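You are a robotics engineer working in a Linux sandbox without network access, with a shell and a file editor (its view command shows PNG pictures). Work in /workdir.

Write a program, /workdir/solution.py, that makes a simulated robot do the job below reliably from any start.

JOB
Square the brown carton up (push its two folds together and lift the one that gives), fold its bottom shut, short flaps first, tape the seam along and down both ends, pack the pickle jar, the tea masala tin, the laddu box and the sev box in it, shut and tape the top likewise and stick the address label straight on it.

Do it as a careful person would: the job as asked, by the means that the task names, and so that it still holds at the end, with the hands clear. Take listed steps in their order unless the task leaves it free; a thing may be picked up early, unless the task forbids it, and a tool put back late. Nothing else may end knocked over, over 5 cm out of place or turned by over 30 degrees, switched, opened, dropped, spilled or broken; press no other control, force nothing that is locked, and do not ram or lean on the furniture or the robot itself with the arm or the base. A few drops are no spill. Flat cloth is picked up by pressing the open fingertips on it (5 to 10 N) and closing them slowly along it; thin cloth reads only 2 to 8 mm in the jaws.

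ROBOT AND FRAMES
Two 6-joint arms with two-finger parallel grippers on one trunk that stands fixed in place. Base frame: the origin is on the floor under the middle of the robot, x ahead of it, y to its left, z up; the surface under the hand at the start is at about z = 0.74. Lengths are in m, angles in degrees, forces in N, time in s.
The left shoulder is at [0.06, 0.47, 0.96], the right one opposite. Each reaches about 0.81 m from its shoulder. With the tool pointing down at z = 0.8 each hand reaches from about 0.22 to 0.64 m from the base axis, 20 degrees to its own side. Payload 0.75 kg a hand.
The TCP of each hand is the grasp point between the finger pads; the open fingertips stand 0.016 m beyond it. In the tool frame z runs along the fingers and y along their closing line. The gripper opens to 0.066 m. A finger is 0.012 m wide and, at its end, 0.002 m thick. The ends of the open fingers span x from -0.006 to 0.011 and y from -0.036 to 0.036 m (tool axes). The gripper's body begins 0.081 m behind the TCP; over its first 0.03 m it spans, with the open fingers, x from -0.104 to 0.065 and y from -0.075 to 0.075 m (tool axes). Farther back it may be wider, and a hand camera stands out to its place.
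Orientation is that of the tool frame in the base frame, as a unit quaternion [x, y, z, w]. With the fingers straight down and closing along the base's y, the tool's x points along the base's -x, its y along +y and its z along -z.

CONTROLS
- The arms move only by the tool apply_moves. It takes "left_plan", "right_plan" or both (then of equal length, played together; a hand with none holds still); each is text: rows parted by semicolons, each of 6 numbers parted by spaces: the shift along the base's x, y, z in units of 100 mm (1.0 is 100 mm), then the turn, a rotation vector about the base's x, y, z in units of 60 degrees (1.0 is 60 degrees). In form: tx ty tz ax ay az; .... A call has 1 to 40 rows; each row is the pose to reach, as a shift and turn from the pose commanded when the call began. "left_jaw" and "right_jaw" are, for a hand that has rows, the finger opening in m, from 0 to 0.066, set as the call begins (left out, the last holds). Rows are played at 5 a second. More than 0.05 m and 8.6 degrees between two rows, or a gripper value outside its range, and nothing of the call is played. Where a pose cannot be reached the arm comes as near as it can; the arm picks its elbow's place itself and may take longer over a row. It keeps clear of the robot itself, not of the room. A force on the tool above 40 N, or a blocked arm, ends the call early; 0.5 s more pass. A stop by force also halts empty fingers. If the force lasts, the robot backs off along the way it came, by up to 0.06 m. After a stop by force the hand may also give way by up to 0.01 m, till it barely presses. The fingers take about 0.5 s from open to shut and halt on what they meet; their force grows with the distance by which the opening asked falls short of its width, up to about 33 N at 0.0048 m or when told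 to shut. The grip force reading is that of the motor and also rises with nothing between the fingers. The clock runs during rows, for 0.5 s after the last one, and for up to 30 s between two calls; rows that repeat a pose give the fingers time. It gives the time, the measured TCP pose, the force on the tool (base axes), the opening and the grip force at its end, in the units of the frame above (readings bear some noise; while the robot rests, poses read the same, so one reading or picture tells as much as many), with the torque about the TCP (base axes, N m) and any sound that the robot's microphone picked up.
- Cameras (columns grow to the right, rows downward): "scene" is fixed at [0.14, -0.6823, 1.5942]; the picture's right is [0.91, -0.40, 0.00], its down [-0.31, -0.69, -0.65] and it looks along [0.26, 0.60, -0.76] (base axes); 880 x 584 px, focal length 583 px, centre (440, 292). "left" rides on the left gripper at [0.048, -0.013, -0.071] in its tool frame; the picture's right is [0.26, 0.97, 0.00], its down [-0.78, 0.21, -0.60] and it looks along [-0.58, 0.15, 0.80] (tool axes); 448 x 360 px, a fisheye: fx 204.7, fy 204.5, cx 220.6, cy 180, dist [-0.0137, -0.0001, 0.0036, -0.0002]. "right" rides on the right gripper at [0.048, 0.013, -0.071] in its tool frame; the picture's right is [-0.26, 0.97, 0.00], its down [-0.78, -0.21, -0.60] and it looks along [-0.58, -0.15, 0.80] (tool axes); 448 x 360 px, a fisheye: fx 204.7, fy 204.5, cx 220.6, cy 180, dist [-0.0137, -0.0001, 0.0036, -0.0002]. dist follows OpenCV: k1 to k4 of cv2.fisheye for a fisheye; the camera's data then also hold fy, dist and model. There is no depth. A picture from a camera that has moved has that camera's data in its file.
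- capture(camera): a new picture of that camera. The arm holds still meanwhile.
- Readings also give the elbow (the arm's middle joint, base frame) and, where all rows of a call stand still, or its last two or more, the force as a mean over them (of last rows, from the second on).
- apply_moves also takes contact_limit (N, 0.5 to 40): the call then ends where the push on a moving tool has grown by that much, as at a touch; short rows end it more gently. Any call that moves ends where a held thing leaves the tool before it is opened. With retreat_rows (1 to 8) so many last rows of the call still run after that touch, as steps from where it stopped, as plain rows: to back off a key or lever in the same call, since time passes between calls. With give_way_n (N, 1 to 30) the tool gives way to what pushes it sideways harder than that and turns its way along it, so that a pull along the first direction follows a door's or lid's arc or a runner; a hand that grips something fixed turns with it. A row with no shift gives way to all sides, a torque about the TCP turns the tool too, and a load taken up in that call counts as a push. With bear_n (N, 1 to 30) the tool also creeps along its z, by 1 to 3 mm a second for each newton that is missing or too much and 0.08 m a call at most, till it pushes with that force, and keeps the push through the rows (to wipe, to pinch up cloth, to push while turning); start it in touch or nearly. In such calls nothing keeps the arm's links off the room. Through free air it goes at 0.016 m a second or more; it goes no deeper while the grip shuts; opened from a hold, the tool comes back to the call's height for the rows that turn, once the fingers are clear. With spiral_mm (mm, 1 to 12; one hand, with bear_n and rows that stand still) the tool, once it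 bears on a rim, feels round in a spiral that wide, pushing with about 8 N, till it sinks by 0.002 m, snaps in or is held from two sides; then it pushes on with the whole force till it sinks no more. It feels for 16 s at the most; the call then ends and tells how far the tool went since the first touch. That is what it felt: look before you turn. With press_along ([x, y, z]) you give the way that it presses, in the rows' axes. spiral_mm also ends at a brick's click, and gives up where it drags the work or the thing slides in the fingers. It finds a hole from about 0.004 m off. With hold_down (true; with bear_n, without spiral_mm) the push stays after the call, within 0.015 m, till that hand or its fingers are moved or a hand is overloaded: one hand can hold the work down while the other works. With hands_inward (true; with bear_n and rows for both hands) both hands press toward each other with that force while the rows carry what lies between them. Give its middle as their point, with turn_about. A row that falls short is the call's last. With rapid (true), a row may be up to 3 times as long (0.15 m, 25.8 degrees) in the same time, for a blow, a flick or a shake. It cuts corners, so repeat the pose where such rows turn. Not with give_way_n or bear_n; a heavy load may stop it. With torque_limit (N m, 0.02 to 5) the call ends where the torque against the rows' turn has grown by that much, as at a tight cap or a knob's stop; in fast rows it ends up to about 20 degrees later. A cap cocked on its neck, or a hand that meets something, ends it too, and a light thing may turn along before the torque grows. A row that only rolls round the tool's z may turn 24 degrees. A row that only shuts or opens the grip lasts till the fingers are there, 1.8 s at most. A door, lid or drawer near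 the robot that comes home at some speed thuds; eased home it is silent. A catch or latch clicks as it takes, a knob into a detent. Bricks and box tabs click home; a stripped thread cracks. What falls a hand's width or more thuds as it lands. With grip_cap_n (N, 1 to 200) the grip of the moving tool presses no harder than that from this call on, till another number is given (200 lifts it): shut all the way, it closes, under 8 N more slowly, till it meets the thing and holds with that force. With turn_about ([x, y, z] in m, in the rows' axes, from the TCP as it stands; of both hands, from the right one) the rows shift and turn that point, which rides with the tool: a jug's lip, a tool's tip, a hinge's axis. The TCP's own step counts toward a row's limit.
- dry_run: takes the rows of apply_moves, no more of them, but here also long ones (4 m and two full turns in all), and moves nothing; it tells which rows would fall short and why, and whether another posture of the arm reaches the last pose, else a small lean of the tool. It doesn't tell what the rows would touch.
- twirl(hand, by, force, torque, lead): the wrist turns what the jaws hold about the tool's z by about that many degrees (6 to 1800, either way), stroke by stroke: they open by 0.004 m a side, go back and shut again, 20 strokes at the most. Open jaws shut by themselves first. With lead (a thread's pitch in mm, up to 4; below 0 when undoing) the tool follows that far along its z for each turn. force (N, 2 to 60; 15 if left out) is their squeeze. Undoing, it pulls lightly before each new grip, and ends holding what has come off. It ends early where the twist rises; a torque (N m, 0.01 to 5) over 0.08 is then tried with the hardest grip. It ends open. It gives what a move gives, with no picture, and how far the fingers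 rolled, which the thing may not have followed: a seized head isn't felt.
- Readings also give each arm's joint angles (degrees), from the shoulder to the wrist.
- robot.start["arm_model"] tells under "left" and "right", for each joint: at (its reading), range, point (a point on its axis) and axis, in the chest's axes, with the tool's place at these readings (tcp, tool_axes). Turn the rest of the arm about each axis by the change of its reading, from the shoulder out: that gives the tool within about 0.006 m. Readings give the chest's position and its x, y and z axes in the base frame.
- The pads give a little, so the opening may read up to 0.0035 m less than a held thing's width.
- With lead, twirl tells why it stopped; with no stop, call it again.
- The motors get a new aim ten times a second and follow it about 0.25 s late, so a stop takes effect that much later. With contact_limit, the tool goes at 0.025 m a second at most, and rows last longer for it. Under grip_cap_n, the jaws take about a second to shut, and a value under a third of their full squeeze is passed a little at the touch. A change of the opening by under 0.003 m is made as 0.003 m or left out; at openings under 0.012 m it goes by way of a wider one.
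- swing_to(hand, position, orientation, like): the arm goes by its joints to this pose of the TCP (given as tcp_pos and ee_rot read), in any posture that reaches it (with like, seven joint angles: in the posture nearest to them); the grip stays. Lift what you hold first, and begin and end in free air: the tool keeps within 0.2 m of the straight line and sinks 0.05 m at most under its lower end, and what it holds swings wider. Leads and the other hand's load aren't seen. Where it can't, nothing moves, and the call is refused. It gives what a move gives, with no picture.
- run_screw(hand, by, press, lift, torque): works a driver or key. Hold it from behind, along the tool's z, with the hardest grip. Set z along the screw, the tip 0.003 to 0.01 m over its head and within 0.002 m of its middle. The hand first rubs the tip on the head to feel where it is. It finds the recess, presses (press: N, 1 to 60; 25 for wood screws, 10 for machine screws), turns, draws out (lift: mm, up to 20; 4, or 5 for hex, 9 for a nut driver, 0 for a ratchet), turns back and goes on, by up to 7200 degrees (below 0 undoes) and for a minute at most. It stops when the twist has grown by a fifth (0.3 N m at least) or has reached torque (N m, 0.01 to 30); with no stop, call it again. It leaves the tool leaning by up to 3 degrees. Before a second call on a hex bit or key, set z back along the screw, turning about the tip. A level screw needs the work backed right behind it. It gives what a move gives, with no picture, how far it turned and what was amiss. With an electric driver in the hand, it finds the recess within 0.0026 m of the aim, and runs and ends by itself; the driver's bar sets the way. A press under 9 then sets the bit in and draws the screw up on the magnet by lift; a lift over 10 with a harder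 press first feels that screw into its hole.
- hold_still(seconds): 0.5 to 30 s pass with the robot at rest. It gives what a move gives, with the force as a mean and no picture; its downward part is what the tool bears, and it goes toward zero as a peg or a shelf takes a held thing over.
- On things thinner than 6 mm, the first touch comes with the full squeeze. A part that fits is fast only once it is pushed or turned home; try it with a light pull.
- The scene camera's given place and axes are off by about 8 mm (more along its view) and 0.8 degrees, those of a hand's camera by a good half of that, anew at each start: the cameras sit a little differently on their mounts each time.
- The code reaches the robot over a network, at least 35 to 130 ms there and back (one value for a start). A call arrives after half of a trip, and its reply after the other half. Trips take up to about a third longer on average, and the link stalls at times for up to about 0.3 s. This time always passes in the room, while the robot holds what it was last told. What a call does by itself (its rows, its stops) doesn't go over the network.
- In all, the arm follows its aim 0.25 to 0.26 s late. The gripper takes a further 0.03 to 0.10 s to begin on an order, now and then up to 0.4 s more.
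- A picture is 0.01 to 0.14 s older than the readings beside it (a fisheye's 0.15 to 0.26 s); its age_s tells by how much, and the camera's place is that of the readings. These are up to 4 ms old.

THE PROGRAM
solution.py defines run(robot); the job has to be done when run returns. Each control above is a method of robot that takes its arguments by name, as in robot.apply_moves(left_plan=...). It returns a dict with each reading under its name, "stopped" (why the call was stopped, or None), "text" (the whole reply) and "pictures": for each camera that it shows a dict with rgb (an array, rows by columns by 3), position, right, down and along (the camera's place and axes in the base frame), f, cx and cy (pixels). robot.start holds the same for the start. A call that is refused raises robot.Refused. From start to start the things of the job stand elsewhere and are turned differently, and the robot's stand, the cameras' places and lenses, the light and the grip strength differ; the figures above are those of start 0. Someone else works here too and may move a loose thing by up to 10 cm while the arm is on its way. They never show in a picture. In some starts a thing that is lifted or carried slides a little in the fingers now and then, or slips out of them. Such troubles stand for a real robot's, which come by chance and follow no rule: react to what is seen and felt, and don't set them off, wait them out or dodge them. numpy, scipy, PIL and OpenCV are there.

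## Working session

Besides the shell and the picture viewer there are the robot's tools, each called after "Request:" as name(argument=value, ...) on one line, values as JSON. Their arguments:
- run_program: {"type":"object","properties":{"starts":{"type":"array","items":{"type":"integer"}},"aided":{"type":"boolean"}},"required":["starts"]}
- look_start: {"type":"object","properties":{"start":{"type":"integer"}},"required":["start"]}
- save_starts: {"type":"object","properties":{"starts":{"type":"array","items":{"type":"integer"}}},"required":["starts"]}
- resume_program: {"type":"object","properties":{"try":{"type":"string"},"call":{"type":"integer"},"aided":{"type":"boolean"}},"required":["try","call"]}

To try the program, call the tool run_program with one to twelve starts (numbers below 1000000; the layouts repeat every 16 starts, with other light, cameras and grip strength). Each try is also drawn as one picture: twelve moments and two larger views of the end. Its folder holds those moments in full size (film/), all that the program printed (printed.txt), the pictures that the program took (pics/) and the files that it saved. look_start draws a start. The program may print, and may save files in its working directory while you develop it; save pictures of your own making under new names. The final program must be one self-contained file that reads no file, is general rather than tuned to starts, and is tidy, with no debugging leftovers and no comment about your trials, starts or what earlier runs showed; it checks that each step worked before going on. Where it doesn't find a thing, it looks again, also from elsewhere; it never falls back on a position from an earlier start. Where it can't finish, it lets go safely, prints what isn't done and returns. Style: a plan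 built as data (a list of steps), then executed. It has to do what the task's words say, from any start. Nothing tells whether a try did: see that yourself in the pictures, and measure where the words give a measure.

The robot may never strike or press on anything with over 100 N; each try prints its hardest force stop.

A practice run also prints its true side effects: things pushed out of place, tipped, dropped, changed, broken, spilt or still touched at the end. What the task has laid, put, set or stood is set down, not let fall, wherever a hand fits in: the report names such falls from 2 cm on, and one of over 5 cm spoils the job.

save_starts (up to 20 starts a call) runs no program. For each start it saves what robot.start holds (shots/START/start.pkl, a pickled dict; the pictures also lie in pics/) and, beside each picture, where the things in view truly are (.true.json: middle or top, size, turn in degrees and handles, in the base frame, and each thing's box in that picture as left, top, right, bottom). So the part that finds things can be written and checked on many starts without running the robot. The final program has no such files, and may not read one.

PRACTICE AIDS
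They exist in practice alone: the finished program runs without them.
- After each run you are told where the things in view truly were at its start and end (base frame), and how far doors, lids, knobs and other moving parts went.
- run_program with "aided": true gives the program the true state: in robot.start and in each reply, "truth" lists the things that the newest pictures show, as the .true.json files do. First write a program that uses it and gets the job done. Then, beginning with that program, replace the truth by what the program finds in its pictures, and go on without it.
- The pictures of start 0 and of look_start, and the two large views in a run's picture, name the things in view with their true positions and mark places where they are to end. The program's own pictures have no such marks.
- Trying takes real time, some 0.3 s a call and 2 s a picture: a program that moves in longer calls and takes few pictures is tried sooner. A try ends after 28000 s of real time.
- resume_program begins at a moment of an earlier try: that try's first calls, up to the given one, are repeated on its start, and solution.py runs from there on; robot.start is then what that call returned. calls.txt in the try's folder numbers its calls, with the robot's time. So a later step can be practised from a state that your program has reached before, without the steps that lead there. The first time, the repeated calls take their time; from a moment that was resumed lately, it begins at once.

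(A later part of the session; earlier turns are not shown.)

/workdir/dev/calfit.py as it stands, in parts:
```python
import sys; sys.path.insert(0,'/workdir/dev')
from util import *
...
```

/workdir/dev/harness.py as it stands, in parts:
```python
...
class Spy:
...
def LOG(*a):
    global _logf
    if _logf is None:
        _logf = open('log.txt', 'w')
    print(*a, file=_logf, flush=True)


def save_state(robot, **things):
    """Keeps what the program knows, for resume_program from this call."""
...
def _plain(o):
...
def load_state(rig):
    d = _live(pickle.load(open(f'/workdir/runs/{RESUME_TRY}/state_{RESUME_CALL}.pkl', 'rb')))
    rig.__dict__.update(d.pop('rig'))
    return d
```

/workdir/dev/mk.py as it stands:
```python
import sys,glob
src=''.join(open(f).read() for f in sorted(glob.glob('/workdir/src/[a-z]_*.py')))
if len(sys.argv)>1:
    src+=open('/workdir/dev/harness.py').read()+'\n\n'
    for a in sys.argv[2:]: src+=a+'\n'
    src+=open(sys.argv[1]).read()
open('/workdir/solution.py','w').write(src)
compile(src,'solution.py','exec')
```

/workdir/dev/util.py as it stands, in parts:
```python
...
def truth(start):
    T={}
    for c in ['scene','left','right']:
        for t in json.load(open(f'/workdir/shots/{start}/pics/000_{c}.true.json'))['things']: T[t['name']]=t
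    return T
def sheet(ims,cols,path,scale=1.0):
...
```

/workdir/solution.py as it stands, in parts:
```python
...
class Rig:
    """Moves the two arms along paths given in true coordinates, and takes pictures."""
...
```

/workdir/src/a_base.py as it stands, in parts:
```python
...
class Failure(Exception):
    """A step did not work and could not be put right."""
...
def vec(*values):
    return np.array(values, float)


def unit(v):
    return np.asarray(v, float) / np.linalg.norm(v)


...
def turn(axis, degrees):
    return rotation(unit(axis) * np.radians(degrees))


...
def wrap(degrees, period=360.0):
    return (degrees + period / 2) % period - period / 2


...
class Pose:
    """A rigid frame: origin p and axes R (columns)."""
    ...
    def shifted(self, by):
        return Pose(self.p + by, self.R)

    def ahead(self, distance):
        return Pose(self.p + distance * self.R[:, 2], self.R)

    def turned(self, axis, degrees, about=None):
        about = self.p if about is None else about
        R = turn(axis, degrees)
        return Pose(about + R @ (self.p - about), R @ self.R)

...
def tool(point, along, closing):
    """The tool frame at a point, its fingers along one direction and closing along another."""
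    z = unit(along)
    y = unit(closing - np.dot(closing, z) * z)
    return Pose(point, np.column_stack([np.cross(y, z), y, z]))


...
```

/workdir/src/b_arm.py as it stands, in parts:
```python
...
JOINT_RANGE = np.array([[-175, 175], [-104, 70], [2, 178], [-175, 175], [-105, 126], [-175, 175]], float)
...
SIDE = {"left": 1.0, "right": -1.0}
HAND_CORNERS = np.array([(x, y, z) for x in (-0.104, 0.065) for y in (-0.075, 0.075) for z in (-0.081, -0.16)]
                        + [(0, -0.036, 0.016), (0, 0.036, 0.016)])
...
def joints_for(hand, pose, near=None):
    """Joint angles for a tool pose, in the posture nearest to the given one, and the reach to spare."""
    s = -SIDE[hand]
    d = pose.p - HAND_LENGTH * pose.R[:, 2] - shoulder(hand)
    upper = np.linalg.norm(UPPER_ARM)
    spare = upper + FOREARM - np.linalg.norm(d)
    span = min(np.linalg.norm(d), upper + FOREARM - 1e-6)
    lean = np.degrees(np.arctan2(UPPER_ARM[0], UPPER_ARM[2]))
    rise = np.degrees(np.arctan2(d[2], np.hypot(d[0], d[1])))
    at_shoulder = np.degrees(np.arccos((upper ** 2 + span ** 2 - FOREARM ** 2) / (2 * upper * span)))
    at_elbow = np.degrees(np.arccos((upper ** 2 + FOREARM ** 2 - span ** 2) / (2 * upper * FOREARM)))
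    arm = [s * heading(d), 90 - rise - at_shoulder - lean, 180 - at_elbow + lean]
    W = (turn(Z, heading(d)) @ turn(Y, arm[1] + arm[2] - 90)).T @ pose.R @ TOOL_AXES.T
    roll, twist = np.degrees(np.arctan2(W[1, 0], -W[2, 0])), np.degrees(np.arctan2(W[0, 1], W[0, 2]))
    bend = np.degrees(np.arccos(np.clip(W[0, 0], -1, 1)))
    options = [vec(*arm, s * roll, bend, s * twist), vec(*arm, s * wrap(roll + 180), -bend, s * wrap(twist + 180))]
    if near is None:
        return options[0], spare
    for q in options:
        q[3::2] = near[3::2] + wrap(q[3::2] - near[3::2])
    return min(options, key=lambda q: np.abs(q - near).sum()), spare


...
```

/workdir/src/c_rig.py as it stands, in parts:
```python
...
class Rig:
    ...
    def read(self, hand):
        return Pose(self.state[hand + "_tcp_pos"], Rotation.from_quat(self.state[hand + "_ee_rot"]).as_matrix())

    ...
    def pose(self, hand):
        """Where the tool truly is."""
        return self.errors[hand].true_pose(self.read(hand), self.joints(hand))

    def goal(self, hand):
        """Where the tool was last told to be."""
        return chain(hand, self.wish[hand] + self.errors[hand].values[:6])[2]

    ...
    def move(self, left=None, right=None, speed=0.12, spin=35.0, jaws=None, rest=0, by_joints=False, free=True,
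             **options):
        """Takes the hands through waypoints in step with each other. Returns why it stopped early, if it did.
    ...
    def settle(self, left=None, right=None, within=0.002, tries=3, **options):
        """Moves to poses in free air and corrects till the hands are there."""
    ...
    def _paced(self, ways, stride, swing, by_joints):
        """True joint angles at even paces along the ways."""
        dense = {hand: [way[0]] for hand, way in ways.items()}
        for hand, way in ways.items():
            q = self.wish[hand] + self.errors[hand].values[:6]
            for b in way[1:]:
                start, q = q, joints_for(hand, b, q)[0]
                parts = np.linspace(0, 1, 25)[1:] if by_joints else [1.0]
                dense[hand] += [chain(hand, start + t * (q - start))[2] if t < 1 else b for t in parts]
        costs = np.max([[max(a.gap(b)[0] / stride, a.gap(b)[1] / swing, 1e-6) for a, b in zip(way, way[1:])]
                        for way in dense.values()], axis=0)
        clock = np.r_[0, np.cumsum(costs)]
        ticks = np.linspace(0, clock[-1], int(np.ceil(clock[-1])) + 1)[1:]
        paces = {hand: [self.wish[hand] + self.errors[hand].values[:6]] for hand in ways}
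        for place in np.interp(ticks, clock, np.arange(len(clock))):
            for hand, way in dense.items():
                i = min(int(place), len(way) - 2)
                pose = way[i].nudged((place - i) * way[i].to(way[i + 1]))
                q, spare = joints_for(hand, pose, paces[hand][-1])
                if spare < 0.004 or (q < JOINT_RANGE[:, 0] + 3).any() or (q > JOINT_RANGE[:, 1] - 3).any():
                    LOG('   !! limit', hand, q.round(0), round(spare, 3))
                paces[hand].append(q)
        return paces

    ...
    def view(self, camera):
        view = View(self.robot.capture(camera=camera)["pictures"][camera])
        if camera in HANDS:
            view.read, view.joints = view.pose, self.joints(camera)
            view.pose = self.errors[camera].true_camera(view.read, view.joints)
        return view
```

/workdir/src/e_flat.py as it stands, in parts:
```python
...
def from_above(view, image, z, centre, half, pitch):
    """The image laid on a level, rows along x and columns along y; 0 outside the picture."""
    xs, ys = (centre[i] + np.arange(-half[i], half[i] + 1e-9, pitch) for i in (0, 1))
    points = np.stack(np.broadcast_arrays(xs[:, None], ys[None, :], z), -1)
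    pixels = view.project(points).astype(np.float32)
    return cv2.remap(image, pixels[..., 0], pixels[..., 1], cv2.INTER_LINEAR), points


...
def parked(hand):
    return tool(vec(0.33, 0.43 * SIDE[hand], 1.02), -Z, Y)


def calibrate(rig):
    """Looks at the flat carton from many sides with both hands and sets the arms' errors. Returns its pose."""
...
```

View /workdir/tmp/a.png

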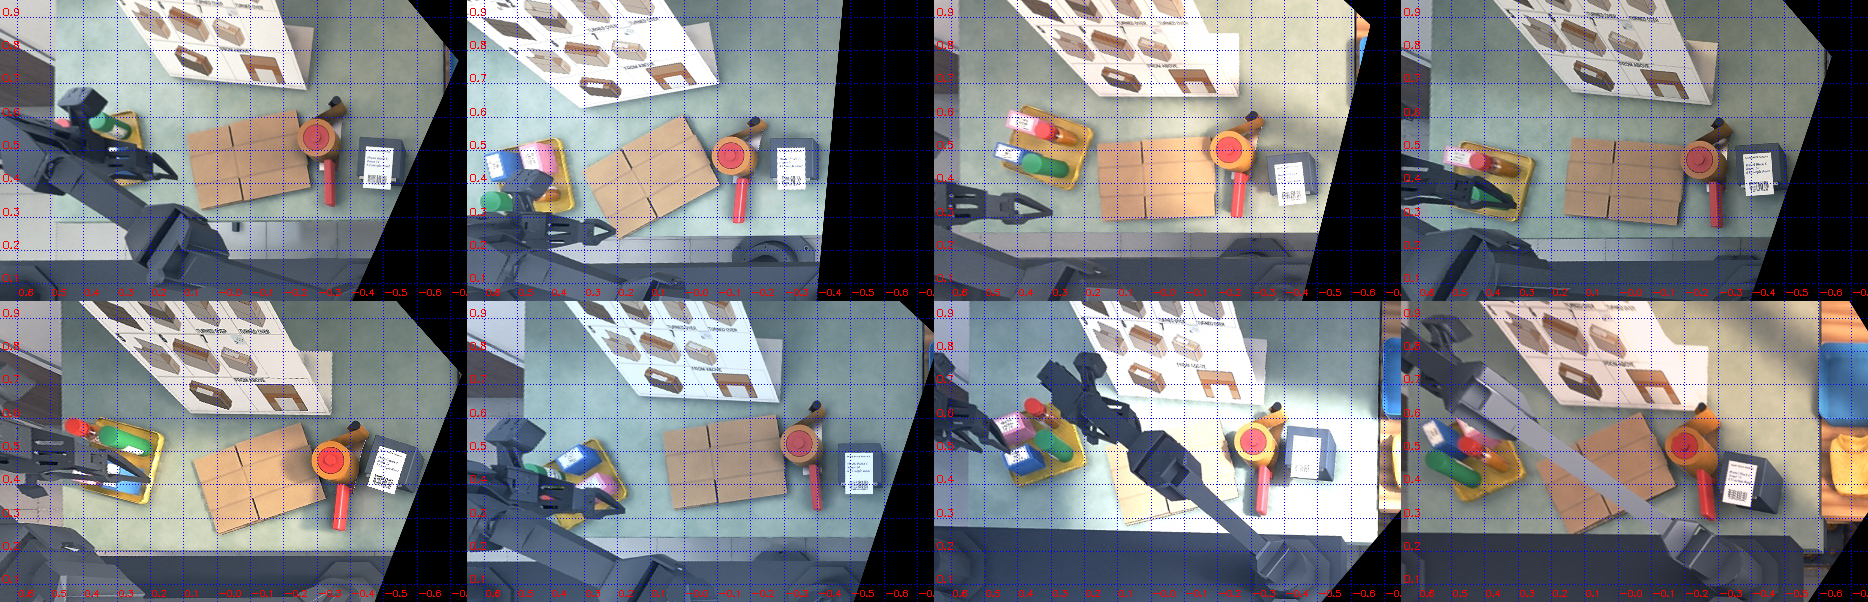

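```bash
cd /workdir; cat >> dev/harness.py <<'E'


def mount_of(rig, h):
    return Pose(vec(0.048, -0.013 * SIDE[h], -0.071), np.column_stack([vec(0.26 * SIDE[h], 0.97, 0), vec(-0.78, 0.21 * SIDE[h], -0.6), vec(-0.58, 0.15 * SIDE[h], 0.8)]))


def look_pose(h, target, along, closing, dist, up=0.25):
    R = tool(vec(0, 0, 0), along, closing).R
    M = mount_of(None, h)
    return Pose(target - R @ (dist * unit(M.R @ vec(0, -up, 1)) + M.p), R)


_oldview = Rig.view


def _view(self, camera):
    v = _oldview(self, camera)
    os.makedirs('v', exist_ok=True)
    pickle.dump(_plain(v), open(f'v/{self.robot.n:04d}_{camera}.pkl', 'wb'))
    return v


Rig.view = _view


def TR(robot, *words):
    out = []
    for n, t in robot.truth.items():
        if not words or any(w in n for w in words):
            out.append(n.replace('brown carton', 'C') + ':' + (str(t['now']) if 'now' in t else str(t.get('centre', t.get('top'))) + f"/{t.get('yaw')}/{t.get('tilt', '')}"))
    LOG('   truth', '; '.join(out))
E
cat >> dev/util.py <<'E'
def lastrun(k=1): return sorted(glob.glob('/workdir/runs/*'),key=lambda p:(int(os.path.basename(p).split('_')[0]),os.path.getmtime(p)))[-k]
def live(o,G):
    if isinstance(o,dict):
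        d={k:live(v,G) for k,v in o.items() if k!='__cls__'}
        if '__cls__' in o:
            obj=object.__new__(G[o['__cls__']]); obj.__dict__.update(d); return obj
        return d
    if isinstance(o,(list,tuple)): return type(o)(live(v,G) for v in o)
    return o
def views(run,G):
    return {os.path.basename(f)[:-4]:live(pickle.load(open(f,'rb')),G) for f in sorted(glob.glob(run+'/v/*.pkl'))}
E
cat > dev/show.py <<'E'
# usage: show.py [run] [first] [last] [cols] [scale] ; contact sheet of the program's pictures
from util import *
import argparse
p=argparse.ArgumentParser(); p.add_argument('-r',default=None); p.add_argument('-a',type=int,default=0); p.add_argument('-b',type=int,default=99999)
p.add_argument('-c',type=int,default=4); p.add_argument('-s',type=float,default=1.0); p.add_argument('-k',default=''); p.add_argument('-crop',default=None); p.add_argument('-n',default=None); p.add_argument('-o',default='a')
a=p.parse_args()
run=lastrun() if a.r is None else sorted(glob.glob('/workdir/runs/'+a.r+'*'))[0]
ims=[]
for f in sorted(glob.glob(run+'/v/*.pkl')):
    name=os.path.basename(f)[:-4]; n=int(name[:4])
    if a.a<=n<=a.b and a.k in name and (a.n is None or n in map(int,a.n.split(','))):
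        im=pickle.load(open(f,'rb'))['rgb']
        if 'scene' in name:
            if a.crop: x0,y0,x1,y1=map(int,a.crop.split(',')); im=im[y0:y1,x0:x1]
            k=min(448/im.shape[1],360/im.shape[0])*a.s
        else: k=a.s
        im=cv2.resize(im,None,fx=k,fy=k,interpolation=cv2.INTER_CUBIC if k>1 else cv2.INTER_AREA)
        cv2.putText(im,name,(3,12),0,0.45,(255,255,0),1); ims.append(im)
sheet(ims,a.c,f'/workdir/tmp/{a.o}.png'); print(run,len(ims))
E
cat > dev/e_1.py <<'E'
def run(robot):
    robot=Spy(robot); rig=Rig(robot)
    C=calibrate(rig)
    save_state(robot,rig=rig,C=C)
    G=vec(0.46,-0.254,0.769); nose=G+vec(0.13,-0.04,0)
    h='right'
    for tgt,al,cl,d in [(G+vec(.0,0,0),vec(-.1,0,-1),Y,0.24),(nose,vec(-.1,0.0,-1),Y,0.15),(nose,vec(0,0.7,-1),-X,0.15),(nose,vec(0,-0.35,-1),X,0.14),(nose,vec(0.0,0.5,-1),X,0.15),
                        (vec(.34,-.395,.815),vec(-0.1,0,-1),Y,0.18),(vec(.34,-.395,.815),vec(0.6,0,-1),Y,0.16)]:
        T=look_pose(h,tgt,al,cl,d,0.1)
        lo=(T@HAND_CORNERS)[:,2].min()
        LOG(T.p,joints_for(h,T),lo)
        if lo<0.825: T=T.shifted(Z*(0.825-lo))
        rig.move(right=[rig.goal(h).shifted(Z*0.04),T.shifted(Z*0.04),T],by_joints=True,speed=0.2,rest=2)
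        rig.view(h)
    rig.move(right=parked(h),by_joints=True)
    h='left'
    T=tool(C@vec(-0.06,0,0.05),vec(0.2,-0.3,-1),Y)
    rig.settle(left=T,by_joints=True)
    rig.view('scene'); TR(robot,'inside')
    T=tool(C@vec(-0.06,0,0.016),-Z,Y)
    rig.move(left=[T.shifted(Z*0.03),T],free=False,speed=0.05,rest=1)
    rig.move(left=T.shifted(Y*0.05),free=False,speed=0.05,rest=1)
    rig.view('scene'); TR(robot,'inside')
    rig.move(left=T.shifted(Y*0.05).turned(Z,20),free=False,speed=0.05,spin=15,rest=1)
    rig.view('scene'); TR(robot,'inside')
    rig.move(left=rig.goal(h).shifted(Z*0.08))
E
python3 dev/mk.py dev/e_1.py
```

```text
(no output)
```

Request:
run_program(starts=[8], aided=true)

```text
start 8: the program ran to its end; ended at 88 s after 58 calls; force stops 0; side effects: none; picture: runs/006_start8/film.png
truly, at the start (base frame, m): brown carton middle [0.424, 0.09, 0.742], turned -90.0 degrees; pickle jar middle [0.429, 0.327, 0.78], turned 140.0 degrees; brown carton inside top [0.382, 0.09, 0.813], turned -90.0 degrees; tea masala tin middle [0.365, 0.398, 0.779], turned 126.0 degrees; laddu box middle [0.506, 0.395, 0.764], turned 135.0 degrees; sev box middle [0.442, 0.467, 0.766], turned 135.0 degrees; address label middle [0.393, -0.395, 0.815], turned -90.0 degrees; brown carton back bottom flap middle [0.341, -0.05, 0.751], turned to 0.0 degrees (shut 90.0, open 0.0); brown carton back wall middle [0.425, -0.05, 0.751], turned to 178.0 degrees (shut 90.0, open 0.0); brown carton front bottom flap middle [0.341, 0.09, 0.742], turned to 0.0 degrees (shut 90.0, open 0.0); brown carton left bottom flap middle [0.345, 0.125, 0.748], turned to 0.0 degrees (shut 90.0, open 0.0); brown carton left wall middle [0.424, 0.125, 0.748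], turned to 2.0 degrees (shut 90.0, open 0.0); brown carton back top flap middle [0.508, -0.05, 0.751], turned to 0.0 degrees (shut 90.0, open 0.0); brown carton front top flap middle [0.508, 0.09, 0.742], turned to 0.0 degrees (shut 90.0, open 0.0); brown carton left top flap middle [0.504, 0.125, 0.748], turned to 0.0 degrees (shut 90.0, open 0.0); yellow tray middle [0.438, 0.399, 0.746], turned 132.0 degrees
truly, at the end (base frame, m): brown carton middle [0.436, 0.131, 0.742], turned -89.0 degrees; pickle jar middle [0.429, 0.327, 0.78], turned 140.0 degrees; brown carton inside top [0.394, 0.131, 0.813], turned -89.0 degrees; tea masala tin middle [0.365, 0.398, 0.779], turned 126.0 degrees; laddu box middle [0.506, 0.395, 0.764], turned 135.0 degrees; sev box middle [0.442, 0.467, 0.766], turned 135.0 degrees; address label middle [0.393, -0.395, 0.815], turned -90.0 degrees; brown carton left wall middle [0.435, 0.166, 0.748], turned to 2.0 degrees (shut 90.0, open 0.0); brown carton left bottom flap middle [0.355, 0.165, 0.748], turned to 0.0 degrees (shut 90.0, open 0.0); brown carton front bottom flap middle [0.352, 0.13, 0.742], turned to 0.0 degrees (shut 90.0, open 0.0); brown carton left top flap middle [0.515, 0.168, 0.748], turned to 0.0 degrees (shut 90.0, open 0.0); brown carton front top flap middle [0.52, 0.133, 0.742], turned to 0.1 degrees (shut 90.0, open 0.0); brown carton back wall middle [0.438, -0.009, 0.751], turned to 178.0 degrees (shut 90.0, open 0.0); brown carton back bottom flap middle [0.354, -0.01, 0.751], turned to 0.0 degrees (shut 90.0, open 0.0); brown carton back top flap middle [0.522, -0.007, 0.751], turned to 0.0 degrees (shut 90.0, open 0.0); brown carton right top flap middle [0.519, -0.042, 0.744], turned to -0.0 degrees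 (shut 90.0, open 0.0)
truly, parts that move: brown carton back bottom flap turns from 90 (shut) to 0 (open) degrees: 0 at the start, 0 to 0 on the way, 0 at the end; brown carton back wall turns from 90 (shut) to 0 (open) degrees: 178 at the start, 178 to 178 on the way, 178 at the end; brown carton front bottom flap turns from 90 (shut) to 0 (open) degrees: 0 at the start, 0 to 0 on the way, 0 at the end; brown carton left bottom flap turns from 90 (shut) to 0 (open) degrees: 0 at the start, 0 to 0 on the way, 0 at the end; brown carton left wall turns from 90 (shut) to 0 (open) degrees: 2 at the start, 2 to 2 on the way, 2 at the end; brown carton back top flap turns from 90 (shut) to 0 (open) degrees: 0 at the start, 0 to 0 on the way, 0 at the end; brown carton front top flap turns from 90 (shut) to 0 (open) degrees: 0 at the start, 0 to 0.1 on the way, 0.1 at the end; brown carton left top flap turns from 90 (shut) to 0 (open) degrees: 0 at the start, 0 to 0 on the way, 0 at the end
```

```bash
cd /workdir; cat $(ls -d runs/* | tail -1)/log.txt | cut -c1-160; python3 dev/show.py -a 33 -k right -s 1.1
```

```text
   mv 1 ('l', [-1, 1, 4, 0, 0, 0], [4, -1, 0]) ('r', [1, 1, 4, 0, 0, 0], [4, 5, 2])
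   mv 3 ('r', [-3, -4, 0, -1, 2, 0], [2, 2, 0])
   mv 5 ('r', [2, 2, -1, -1, 0, 0], [-4, -5, -2])
   mv 7 ('r', [0, 1, -2, -1, 0, -1], [-3, -4, -2])
   mv 9 ('r', [-2, 1, 4, -1, -1, -1], [4, 3, -1])
   mv 11 ('r', [1, 0, -4, -1, 0, 1], [-3, -6, -1])
   mv 13 ('r', [0, -2, 0, -1, 0, -1], [-4, -8, -1])
   mv 15 ('r', [-3, 2, -1, 0, 0, 0], [2, 4, -1])
   mv 17 ('r', [-1, 4, 11, 1, 1, 0], [3, 1, 2])
   mv 18 ('l', [-1, -2, -10, 1, 2, 0], [-2, 7, -1])
   mv 20 ('l', [0, 4, 6, 0, 0, 1], [3, -3, -1])
   mv 22 ('l', [1, -1, -4, 1, 0, 0], [-5, 3, -1])
   mv 24 ('l', [2, -2, 8, 1, -1, -1], [0, 1, -2])
   mv 26 ('l', [-3, 3, -5, 1, 1, 1], [2, -4, -1])
   mv 28 ('l', [3, -3, -4, 0, 0, 0], [-6, 4, -1])
   mv 30 ('l', [-2, 2, -1, 1, 0, -1], [1, -3, -1])
   mv 32 ('l', [5, -5, 9, -2, 1, 0], [3, 0, 1])
calibrated [0.424 0.016 0.74 ] -90.34269293721987 [2.  1.5 2.9 2.  3.7 2.3 4.7 2.2 4.2 6.7 4.5 4.8 5.4 5.2] [array([-0.0224, -0.0056, -0.242 ,  1.7728, -0.8144,
== state saved at call 32  t 52.0
[ 0.4018 -0.2362  0.91  ] (array([32.887 , 18.9646, 93.7007,  3.2537, 72.1617, 31.7595]), np.float64(0.1502398281535307)) 0.8941288908045762
   mv 33 ('r', [3, -5, -4, 0, 0, 0], [0, 0, 2])
[ 0.5689 -0.2877  0.8289] (array([19.0207, 50.5078, 54.4151,  1.8843, 80.4829, 18.6214]), np.float64(0.042517358391997995)) 0.8129514014798812
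   mv 35 ('r', [-1, -1, -5, 0, 0, 0], [1, 1, 2])
[ 0.5837 -0.3491  0.8006] (array([   0.7012,   48.4635,   71.5696,   39.0946,   65.4114, -107.8241]), np.float64(0.08206786159991508)) 0.7874961480883051
   mv 37 ('r', [-1, 1, -4, 1, 2, 0], [-2, 0, 1])
[ 0.595  -0.2571  0.8079] (array([ 27.5327,  71.403 ,  19.1409, -17.2182,  98.2643, 116.3613]), np.float64(0.0014439939557557846)) 0.7927941800833658
   !! limit right [  15.   56.   38.    8.   93. -177.] 0.016
   !! limit right [  16.   57.   36.    6.   94. -182.] 0.014
   !! limit right [  17.   58.   34.    4.   95. -188.] 0.012
   !! limit right [  18.   59.   32.    2.   97. -194.] 0.009
   !! limit right [  19.   60.   29.   -0.   98. -199.] 0.008
   !! limit right [  20.   61.   27.   -2.   99. -205.] 0.006
   !! limit right [  21.   62.   25.   -4.  100. -211.] 0.004
   !! limit right [  22.   63.   23.   -7.  102. -217.] 0.003
   !! limit right [  23.   64.   20.   -9.  103. -223.] 0.002
   !! limit right [  24.   65.   18.  -11.  104. -229.] 0.001
   !! limit right [  25.   66.   16.  -14.  106. -235.] 0.0
   !! limit right [  27.   69.   11.  -16.  108. -242.] -0.001
   !! limit right [  28.   69.   11.  -18.  108. -247.] -0.001
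   !! limit right [  28.   72.   11.  -18.  105. -246.] -0.001
   mv 39 ('r', [0, -44, 22, 15, 1, -84], [-8, -2, -1])
[ 0.5963 -0.2956  0.8325] (array([ 9.0203, 47.8472, 62.8632, 28.5487, 67.549 , 88.3269]), np.float64(0.06046893815900489)) 0.8181641625158789
   !! limit right [  14.   61.   21.   12.  106. -171.] 0.002
   !! limit right [  13.   60.   24.   13.  104. -178.] 0.004
   !! limit right [  13.   59.   27.   14.  102. -185.] 0.005
   !! limit right [  13.   57.   29.   15.   99. -192.] 0.008
   !! limit right [  12.   56.   32.   16.   97. -199.] 0.01
   !! limit right [  12.   55.   35.   17.   94. -207.] 0.013
   !! limit right [  12.   54.   38.   19.   92. -214.] 0.017
   !! limit right [  11.   52.   41.   20.   89. -222.] 0.021
   !! limit right [  11.   51.   44.   21.   87. -229.] 0.025
   !! limit right [  10.   50.   47.   22.   84. -237.] 0.03
   !! limit right [  10.   48.   50.   24.   81. -245.] 0.035
   !! limit right [  10.   47.   54.   25.   79. -253.] 0.041
   !! limit right [   9.   46.   57.   26.   76. -261.] 0.047
   !! limit right [   9.   44.   60.   28.   73. -269.] 0.054
   !! limit right [   9.   47.   63.   28.   68. -271.] 0.06
   mv 41 ('r', [0, -4, 73, -21, 33, -73], [-1, 0, -1])
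[ 0.3065 -0.3849  0.9019] (array([ 17.7228,  -5.9064, 129.0211,   1.9598,  62.3403,  16.7303]), np.float64(0.2928419195492108)) 0.8860105645881129
   !! limit right [  14.   61.   11.   13.  115. -173.] -0.002
   !! limit right [  14.   61.   11.   12.  115. -178.] -0.002
   !! limit right [  14.   56.   20.   12.  111. -186.] 0.002
   !! limit right [  14.   53.   25.   11.  110. -193.] 0.004
   !! limit right [  14.   50.   29.   11.  108. -200.] 0.008
   !! limit right [  14.   47.   34.   10.  106. -207.] 0.012
   !! limit right [  15.   44.   39.   10.  104. -214.] 0.018
   !! limit right [  15.   41.   44.   10.  102. -221.] 0.024
   !! limit right [  15.   38.   48.    9.  101. -228.] 0.031
   !! limit right [  15.   35.   53.    9.   99. -235.] 0.039
   !! limit right [  15.   32.   57.    8.   97. -242.] 0.049
   !! limit right [  15.   29.   62.    8.   95. -249.] 0.059
   !! limit right [  16.   26.   67.    7.   93. -256.] 0.069
   !! limit right [  16.   24.   71.    7.   92. -263.] 0.081
   !! limit right [  16.   21.   76.    6.   90. -270.] 0.094
   !! limit right [  16.   18.   80.    6.   88. -277.] 0.107
   !! limit right [  16.   15.   85.    6.   86. -283.] 0.121
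   !! limit right [  16.   12.   89.    5.   85. -290.] 0.135
   !! limit right [  17.    9.   94.    5.   83. -297.] 0.151
   !! limit right [  17.    7.   98.    4.   81. -303.] 0.166
   !! limit right [  17.    4.  103.    4.   79. -310.] 0.183
   !! limit right [  17.    1.  107.    3.   78. -317.] 0.2
   !! limit right [  17.   -2.  112.    3.   76. -323.] 0.218
   !! limit right [  17.   -4.  116.    3.   74. -330.] 0.236
   !! limit right [  18.   -7.  120.    2.   72. -337.] 0.254
   !! limit right [  18.  -10.  125.    2.   71. -343.] 0.273
   !! limit right [  18.   -6.  129.    2.   62. -343.] 0.293
   mv 43 ('r', [283, 83, 45, -21, 14, -166], [1, 0, -2])
[ 0.2786 -0.3874  0.8552] (array([ 35.4744, -19.1798, 161.2111, -56.5511,  20.9682,  86.1501]), np.float64(0.4488624277671329)) 0.8414465217364002
   !! limit right [  14.   58.   11.   13.  117. -172.] -0.003
   !! limit right [  14.   55.   15.   11.  115. -177.] 0.0
   !! limit right [  16.   50.   25.    8.  109. -184.] 0.004
   !! limit right [  17.   45.   32.    6.  105. -190.] 0.01
   !! limit right [  18.   41.   39.    4.  101. -196.] 0.018
   !! limit right [  19.   37.   46.    1.   97. -202.] 0.028
   !! limit right [  20.   33.   52.   -1.   93. -207.] 0.039
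   !! limit right [  21.   30.   59.   -3.   89. -213.] 0.051
   !! limit right [  22.   26.   65.   -5.   86. -218.] 0.065
   !! limit right [  22.   22.   71.   -7.   82. -223.] 0.079
   !! limit right [  23.   19.   76.   -9.   79. -228.] 0.095
   !! limit right [  24.   16.   82.  -11.   75. -233.] 0.112
   !! limit right [  25.   12.   87.  -12.   72. -237.] 0.129
   !! limit right [  26.    9.   93.  -14.   69. -242.] 0.147
   !! limit right [  27.    6.   98.  -16.   66. -247.] 0.166
   !! limit right [  27.    3.  103.  -18.   63. -251.] 0.186
   !! limit right [  28.   -0.  109.  -19.   60. -256.] 0.206
   !! limit right [  29.   -3.  114.  -21.   57. -260.] 0.226
   !! limit right [  30.   -6.  119.  -23.   54. -264.] 0.248
   !! limit right [  30.   -9.  124.  -24.   51. -268.] 0.269
   !! limit right [  31.  -12.  129.  -26.   48. -273.] 0.291
   !! limit right [  32.  -15.  134.  -28.   45. -277.] 0.313
   !! limit right [  33.  -18.  138.  -29.   42. -281.] 0.336
   !! limit right [  33.  -21.  143.  -31.   39. -285.] 0.359
   !! limit right [  34.  -24.  148.  -32.   36. -289.] 0.382
   !! limit right [  35.  -27.  153.  -34.   34. -293.] 0.406
   !! limit right [  35.  -29.  157.  -37.   30. -296.] 0.429
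   !! limit right [  35.  -19.  161.  -57.   21. -274.] 0.449
   mv 45 ('r', [301, 83, 148, 38, 20, -167], [2, 0, -2])
   !! limit right [  13.   51.   19.   12.  113. -180.] 0.001
   !! limit right [  13.   48.   23.   11.  112. -188.] 0.003
   !! limit right [  13.   45.   27.   11.  110. -195.] 0.006
   !! limit right [  13.   42.   32.   10.  109. -202.] 0.009
   !! limit right [  12.   39.   36.   10.  108. -210.] 0.014
   !! limit right [  12.   36.   40.    9.  106. -217.] 0.019
   !! limit right [  12.   34.   44.    9.  105. -224.] 0.024
   !! limit right [  12.   31.   48.    8.  103. -232.] 0.03
   !! limit right [  12.   28.   52.    8.  102. -239.] 0.037
   !! limit right [  11.   25.   56.    7.  101. -246.] 0.045
   !! limit right [  11.   22.   60.    7.   99. -253.] 0.054
   !! limit right [  11.   20.   64.    6.   98. -260.] 0.062
   !! limit right [  11.   17.   68.    6.   97. -268.] 0.072
   !! limit right [  11.   14.   72.    5.   96. -275.] 0.082
   !! limit right [  10.   11.   76.    5.   94. -282.] 0.093
   !! limit right [  10.    9.   80.    4.   93. -289.] 0.104
   !! limit right [  10.    6.   83.    4.   92. -296.] 0.116
   !! limit right [  10.    3.   87.    3.   90. -303.] 0.129
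   !! limit right [  10.    0.   91.    3.   89. -310.] 0.142
   !! limit right [   9.   -2.   95.    2.   88. -317.] 0.155
   !! limit right [   9.   -5.   99.    2.   86. -324.] 0.169
   !! limit right [   9.   -8.  103.    1.   85. -331.] 0.183
   !! limit right [   9.  -10.  107.    1.   84. -338.] 0.198
   !! limit right [   9.  -13.  111.    0.   83. -345.] 0.213
   !! limit right [   8.  -16.  114.   -0.   81. -352.] 0.229
   mv 47 ('r', [249, 123, -10, -7, 16, -166], [2, 1, -2])
   mv 48 ('l', [-6, 5, -5, 1, 1, 0], [-2, 3, 2])
   mv 49 ('l', [2, 0, -2, 0, 0, 0], [-2, 2, 2])
   mv 50 ('l', [-1, 1, -2, 0, 1, 0], [1, 0, -1])
   mv 51 ('l', [0, 1, 1, 0, 0, 0], [4, -3, -1])
   truth C inside:[0.382, 0.09, 0.813]/-90.0/
   mv 53 ('l', [0, -2, 11, -1, -1, 0], [-5, 6, 15])
   mv 54 ('l', [1, -5, 11, -1, -1, 0], [4, -6, 3])
   truth C inside:[0.384, 0.129, 0.813]/-88.0/
   mv 56 ('l', [2, -3, 11, -1, -1, 0], [1, -4, 4])
   truth C inside:[0.394, 0.13, 0.813]/-89.0/
   mv 58 ('l', [3, -2, 4, 0, -1, 0], [-1, 0, -1])
/workdir/runs/006_start8 7
```

View /workdir/tmp/a.png

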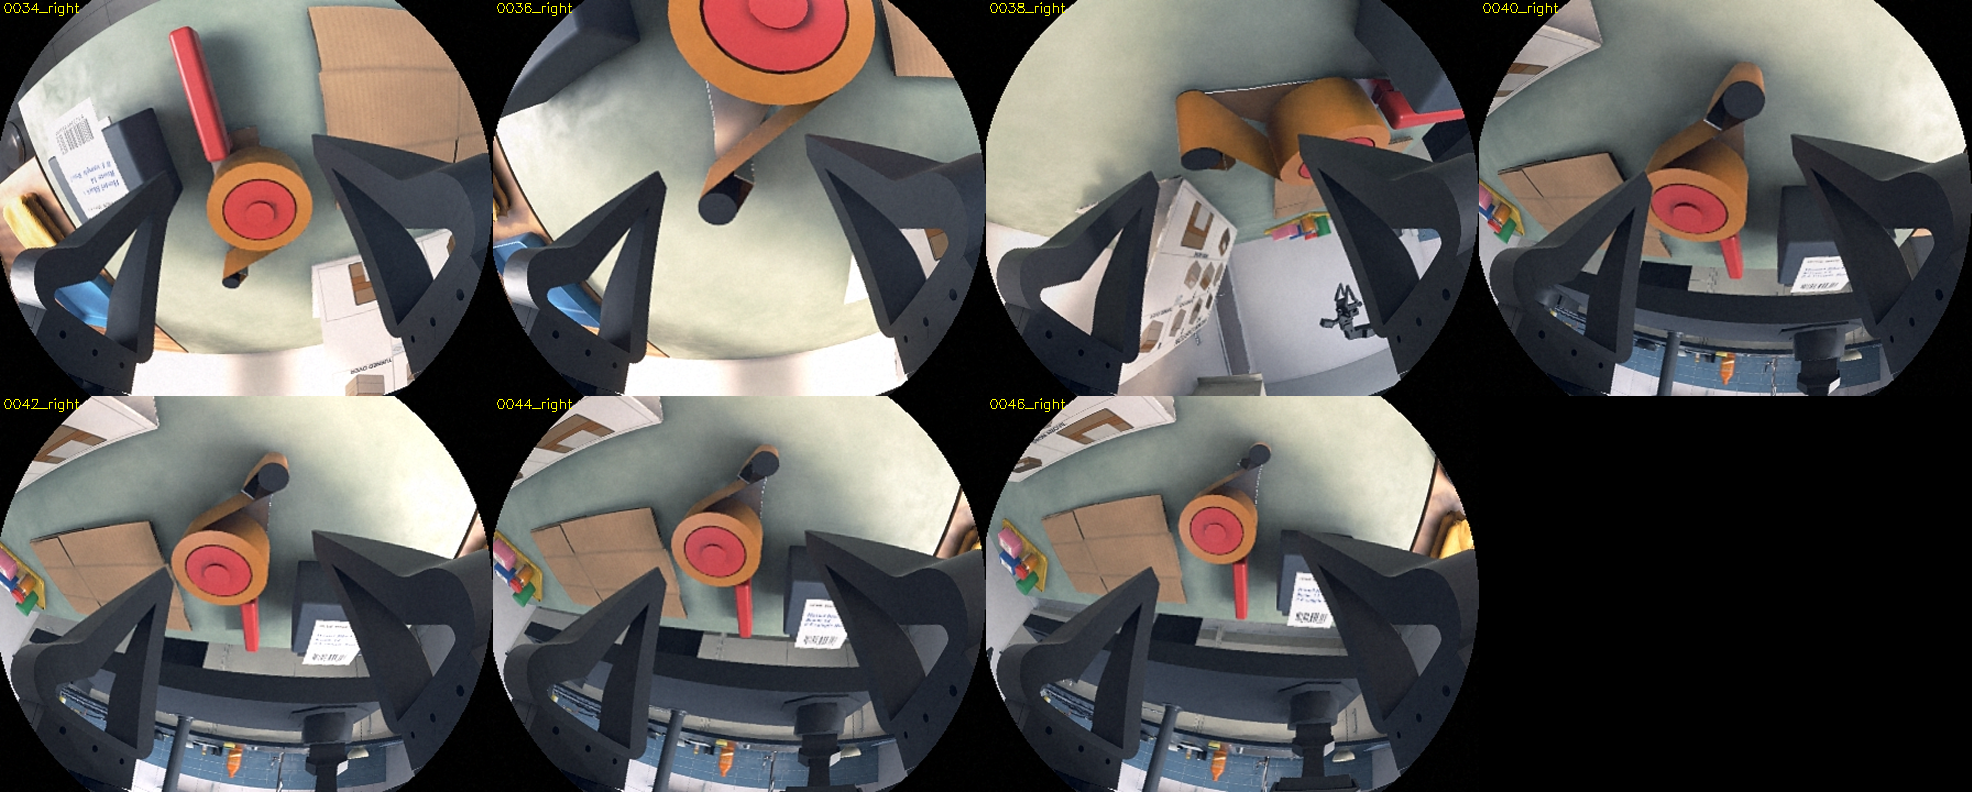

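```bash
cd /workdir; python3 - <<'E'
s=open('src/b_arm.py').read()
s=s.replace('''    for q in options:
        q[3::2] = near[3::2] + wrap(q[3::2] - near[3::2])
''','')
open('src/b_arm.py','w').write(s)
s=open('src/c_rig.py').read()
s=s.replace('''                if spare < 0.004 or (q < JOINT_RANGE[:, 0] + 3).any() or (q > JOINT_RANGE[:, 1] - 3).any():
                    LOG('   !! limit', hand, q.round(0), round(spare, 3))
''','''                if (spare < 0.004 or (q < JOINT_RANGE[:, 0] + 3).any() or (q > JOINT_RANGE[:, 1] - 3).any()
                        or np.abs(q - paces[hand][-1]).max() > 45):
                    raise Failure(f"the {hand} arm can't follow its path {q.round(0)} {spare:.3f}")
''')
open('src/c_rig.py','w').write(s)
E
cat > tmp/t.py <<'E'
import sys; sys.path.insert(0,'/workdir/dev')
from calfit import *
V=views('runs/006_start8',globals())
ims=[]
def crop(n,x,y,r): return cv2.resize(V[n].rgb[y-r:y+r,x-r:x+r],(600,600),interpolation=cv2.INTER_CUBIC)
ims=[crop('0036_right',215,170,45),crop('0038_right',210,125,55),crop('0040_right',235,90,45)]
for n,z in (('0036_right',0.795),('0040_right',0.795),('0034_right',0.795)):
    v=V[n]
    c,hf,p=((0.57,-0.27),(0.06,0.06),0.0002) if n!='0034_right' else ((0.46,-0.254),(0.18,0.18),0.0006)
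    im,pts=from_above(v,v.rgb,z,c,hf,p); im=im[::-1,::-1].copy()
    st=0.02 if p<0.0003 else 0.05
    for x in np.arange(0.3,0.65,st):
        r=int(round((c[0]+hf[0]-x)/p))
        if 0<=r<600: im[r,::4]=(0,0,255); cv2.putText(im,f'{x:.2f}',(2,r-2),0,0.4,(255,0,0))
    for y in np.arange(-0.4,-0.05,st):
        k=int(round((c[1]+hf[1]-y)/p))
        if 0<=k<600: im[::4,k]=(0,0,255); cv2.putText(im,f'{y:.2f}',(k+1,595),0,0.4,(255,0,0))
    ims.append(im[:600,:600])
sheet(ims,3,'tmp/a.png')
E
python3 tmp/t.py
```

```text
(no output)
```

View /workdir/tmp/a.png

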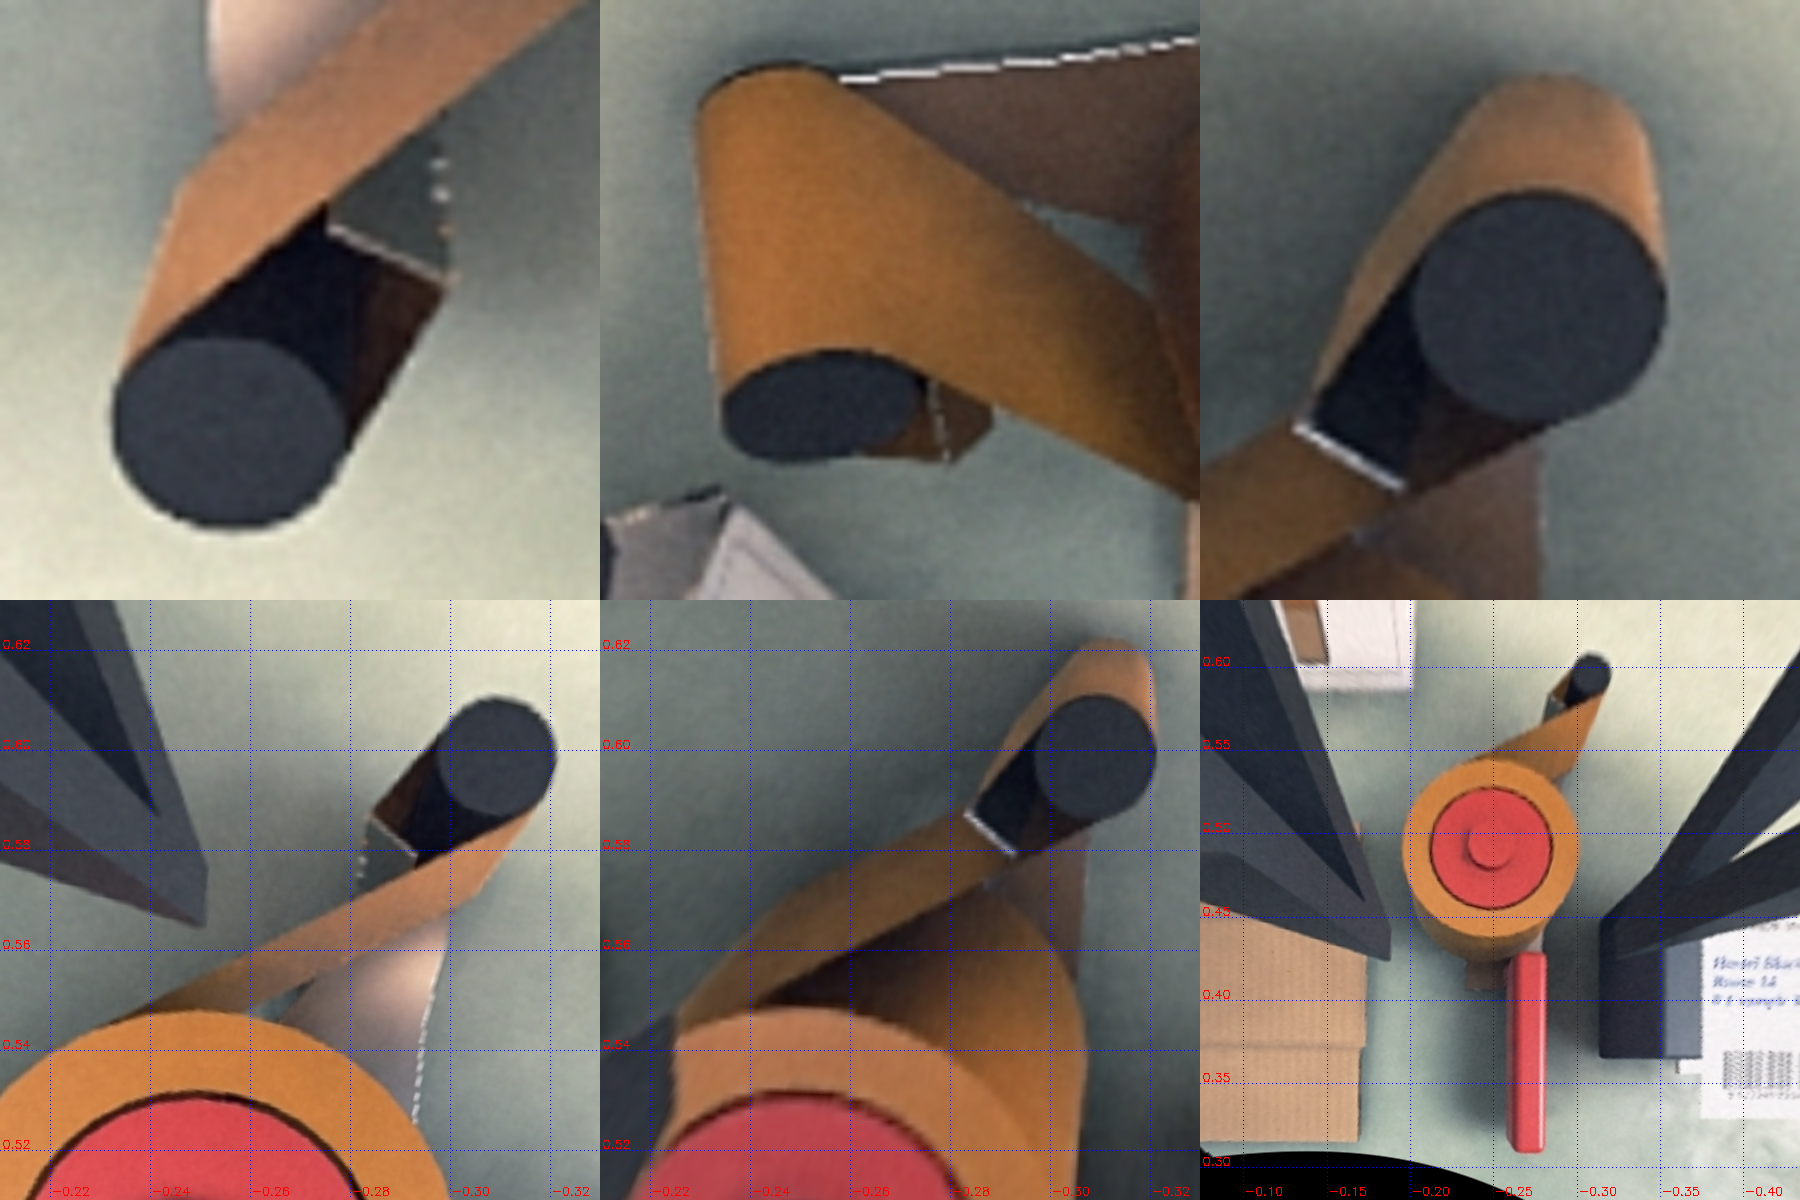

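```bash
cd /workdir
cat > dev/e_2.py <<'E'
def run(robot):
    robot=Spy(robot); rig=Rig(robot); S=load_state(rig); C=S['C']
    # the left camera looks at the right hand
    P=vec(0.42,-0.08,0.88)
    L=look_pose('left',P+Z*0.08,vec(0,-0.75,-0.65),X,0.27,0.3)
    LOG(L.p,joints_for('left',L))
    rig.move(left=L,right=tool(P,-Z,Y),by_joints=True,speed=0.2,rest=2)
    for yaw,w in ((0,0.066),(90,0.066),(90,0.0)):
        rig.move(right=tool(P,-Z,turn(Z,yaw)@Y),jaws={'right':w},rest=3)
        rig.view('left'); LOG('R',rig.pose('right').p.tolist(),rig.pose('right').R.tolist())
    rig.move(left=parked('left'),by_joints=True,jaws={'right':0.066})
    u,v=C.R[:,0],C.R[:,1]
    def hand(h,tip,elev):
        s=-SIDE[h]
        al=-s*u*np.cos(np.radians(elev))-Z*np.sin(np.radians(elev))
        return tool(tip,al,s*-v if False else -v*s).ahead(-0.016)
    Lp=hand('left',C@vec(-0.175-0.012,0,0.003),55); Rp=hand('right',C@vec(0.175+0.014,0,0.002),68)
    LOG(joints_for('left',Lp),joints_for('right',Rp))
    rig.settle(left=Lp.shifted(Z*0.05),right=Rp.shifted(Z*0.06),by_joints=True)
    rig.move(left=Lp.shifted(-Z*0.003),right=Rp.shifted(-Z*0.002),speed=0.04,rest=2,free=False)
    save_state(robot,rig=rig,C=C)
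    rig.view('scene');rig.view('left');rig.view('right')
    Lp=Lp.shifted(u*0.010-Z*0.003)
    rig.move(left=Lp,right=Rp.shifted(-u*0.018),speed=0.03,rest=2,free=False)
    rig.view('scene');rig.view('right'); TR(robot,'wall','inside')
    hinge=C@vec(0.035,0,0.003)
    def arc(a): 
        r=0.14-0.02*min(1,a/60)
        return hand('right',hinge+turn(-v,a)@(u*r-Z*0.004*min(1,a/20)),68-0.25*a)
    for a0,a1 in ((5,20),(20,50),(50,90),(90,115)):
        rig.move(left=Lp,right=[arc(a) for a in np.linspace(a0,a1,6)],speed=0.04,rest=1,free=False)
        rig.view('scene');rig.view('right'); TR(robot,'wall','inside')
    rig.move(right=[arc(a) for a in np.linspace(115,40,6)],speed=0.05,rest=1)
    rig.view('scene');rig.view('right'); TR(robot,'wall','inside')
    rig.state=robot.hold_still(seconds=5)
    rig.view('scene'); TR(robot,'wall','inside')
E
python3 dev/mk.py dev/e_2.py 'RESUME_CALL=32' "RESUME_TRY='006_start8'"
```

```text
(no output)
```

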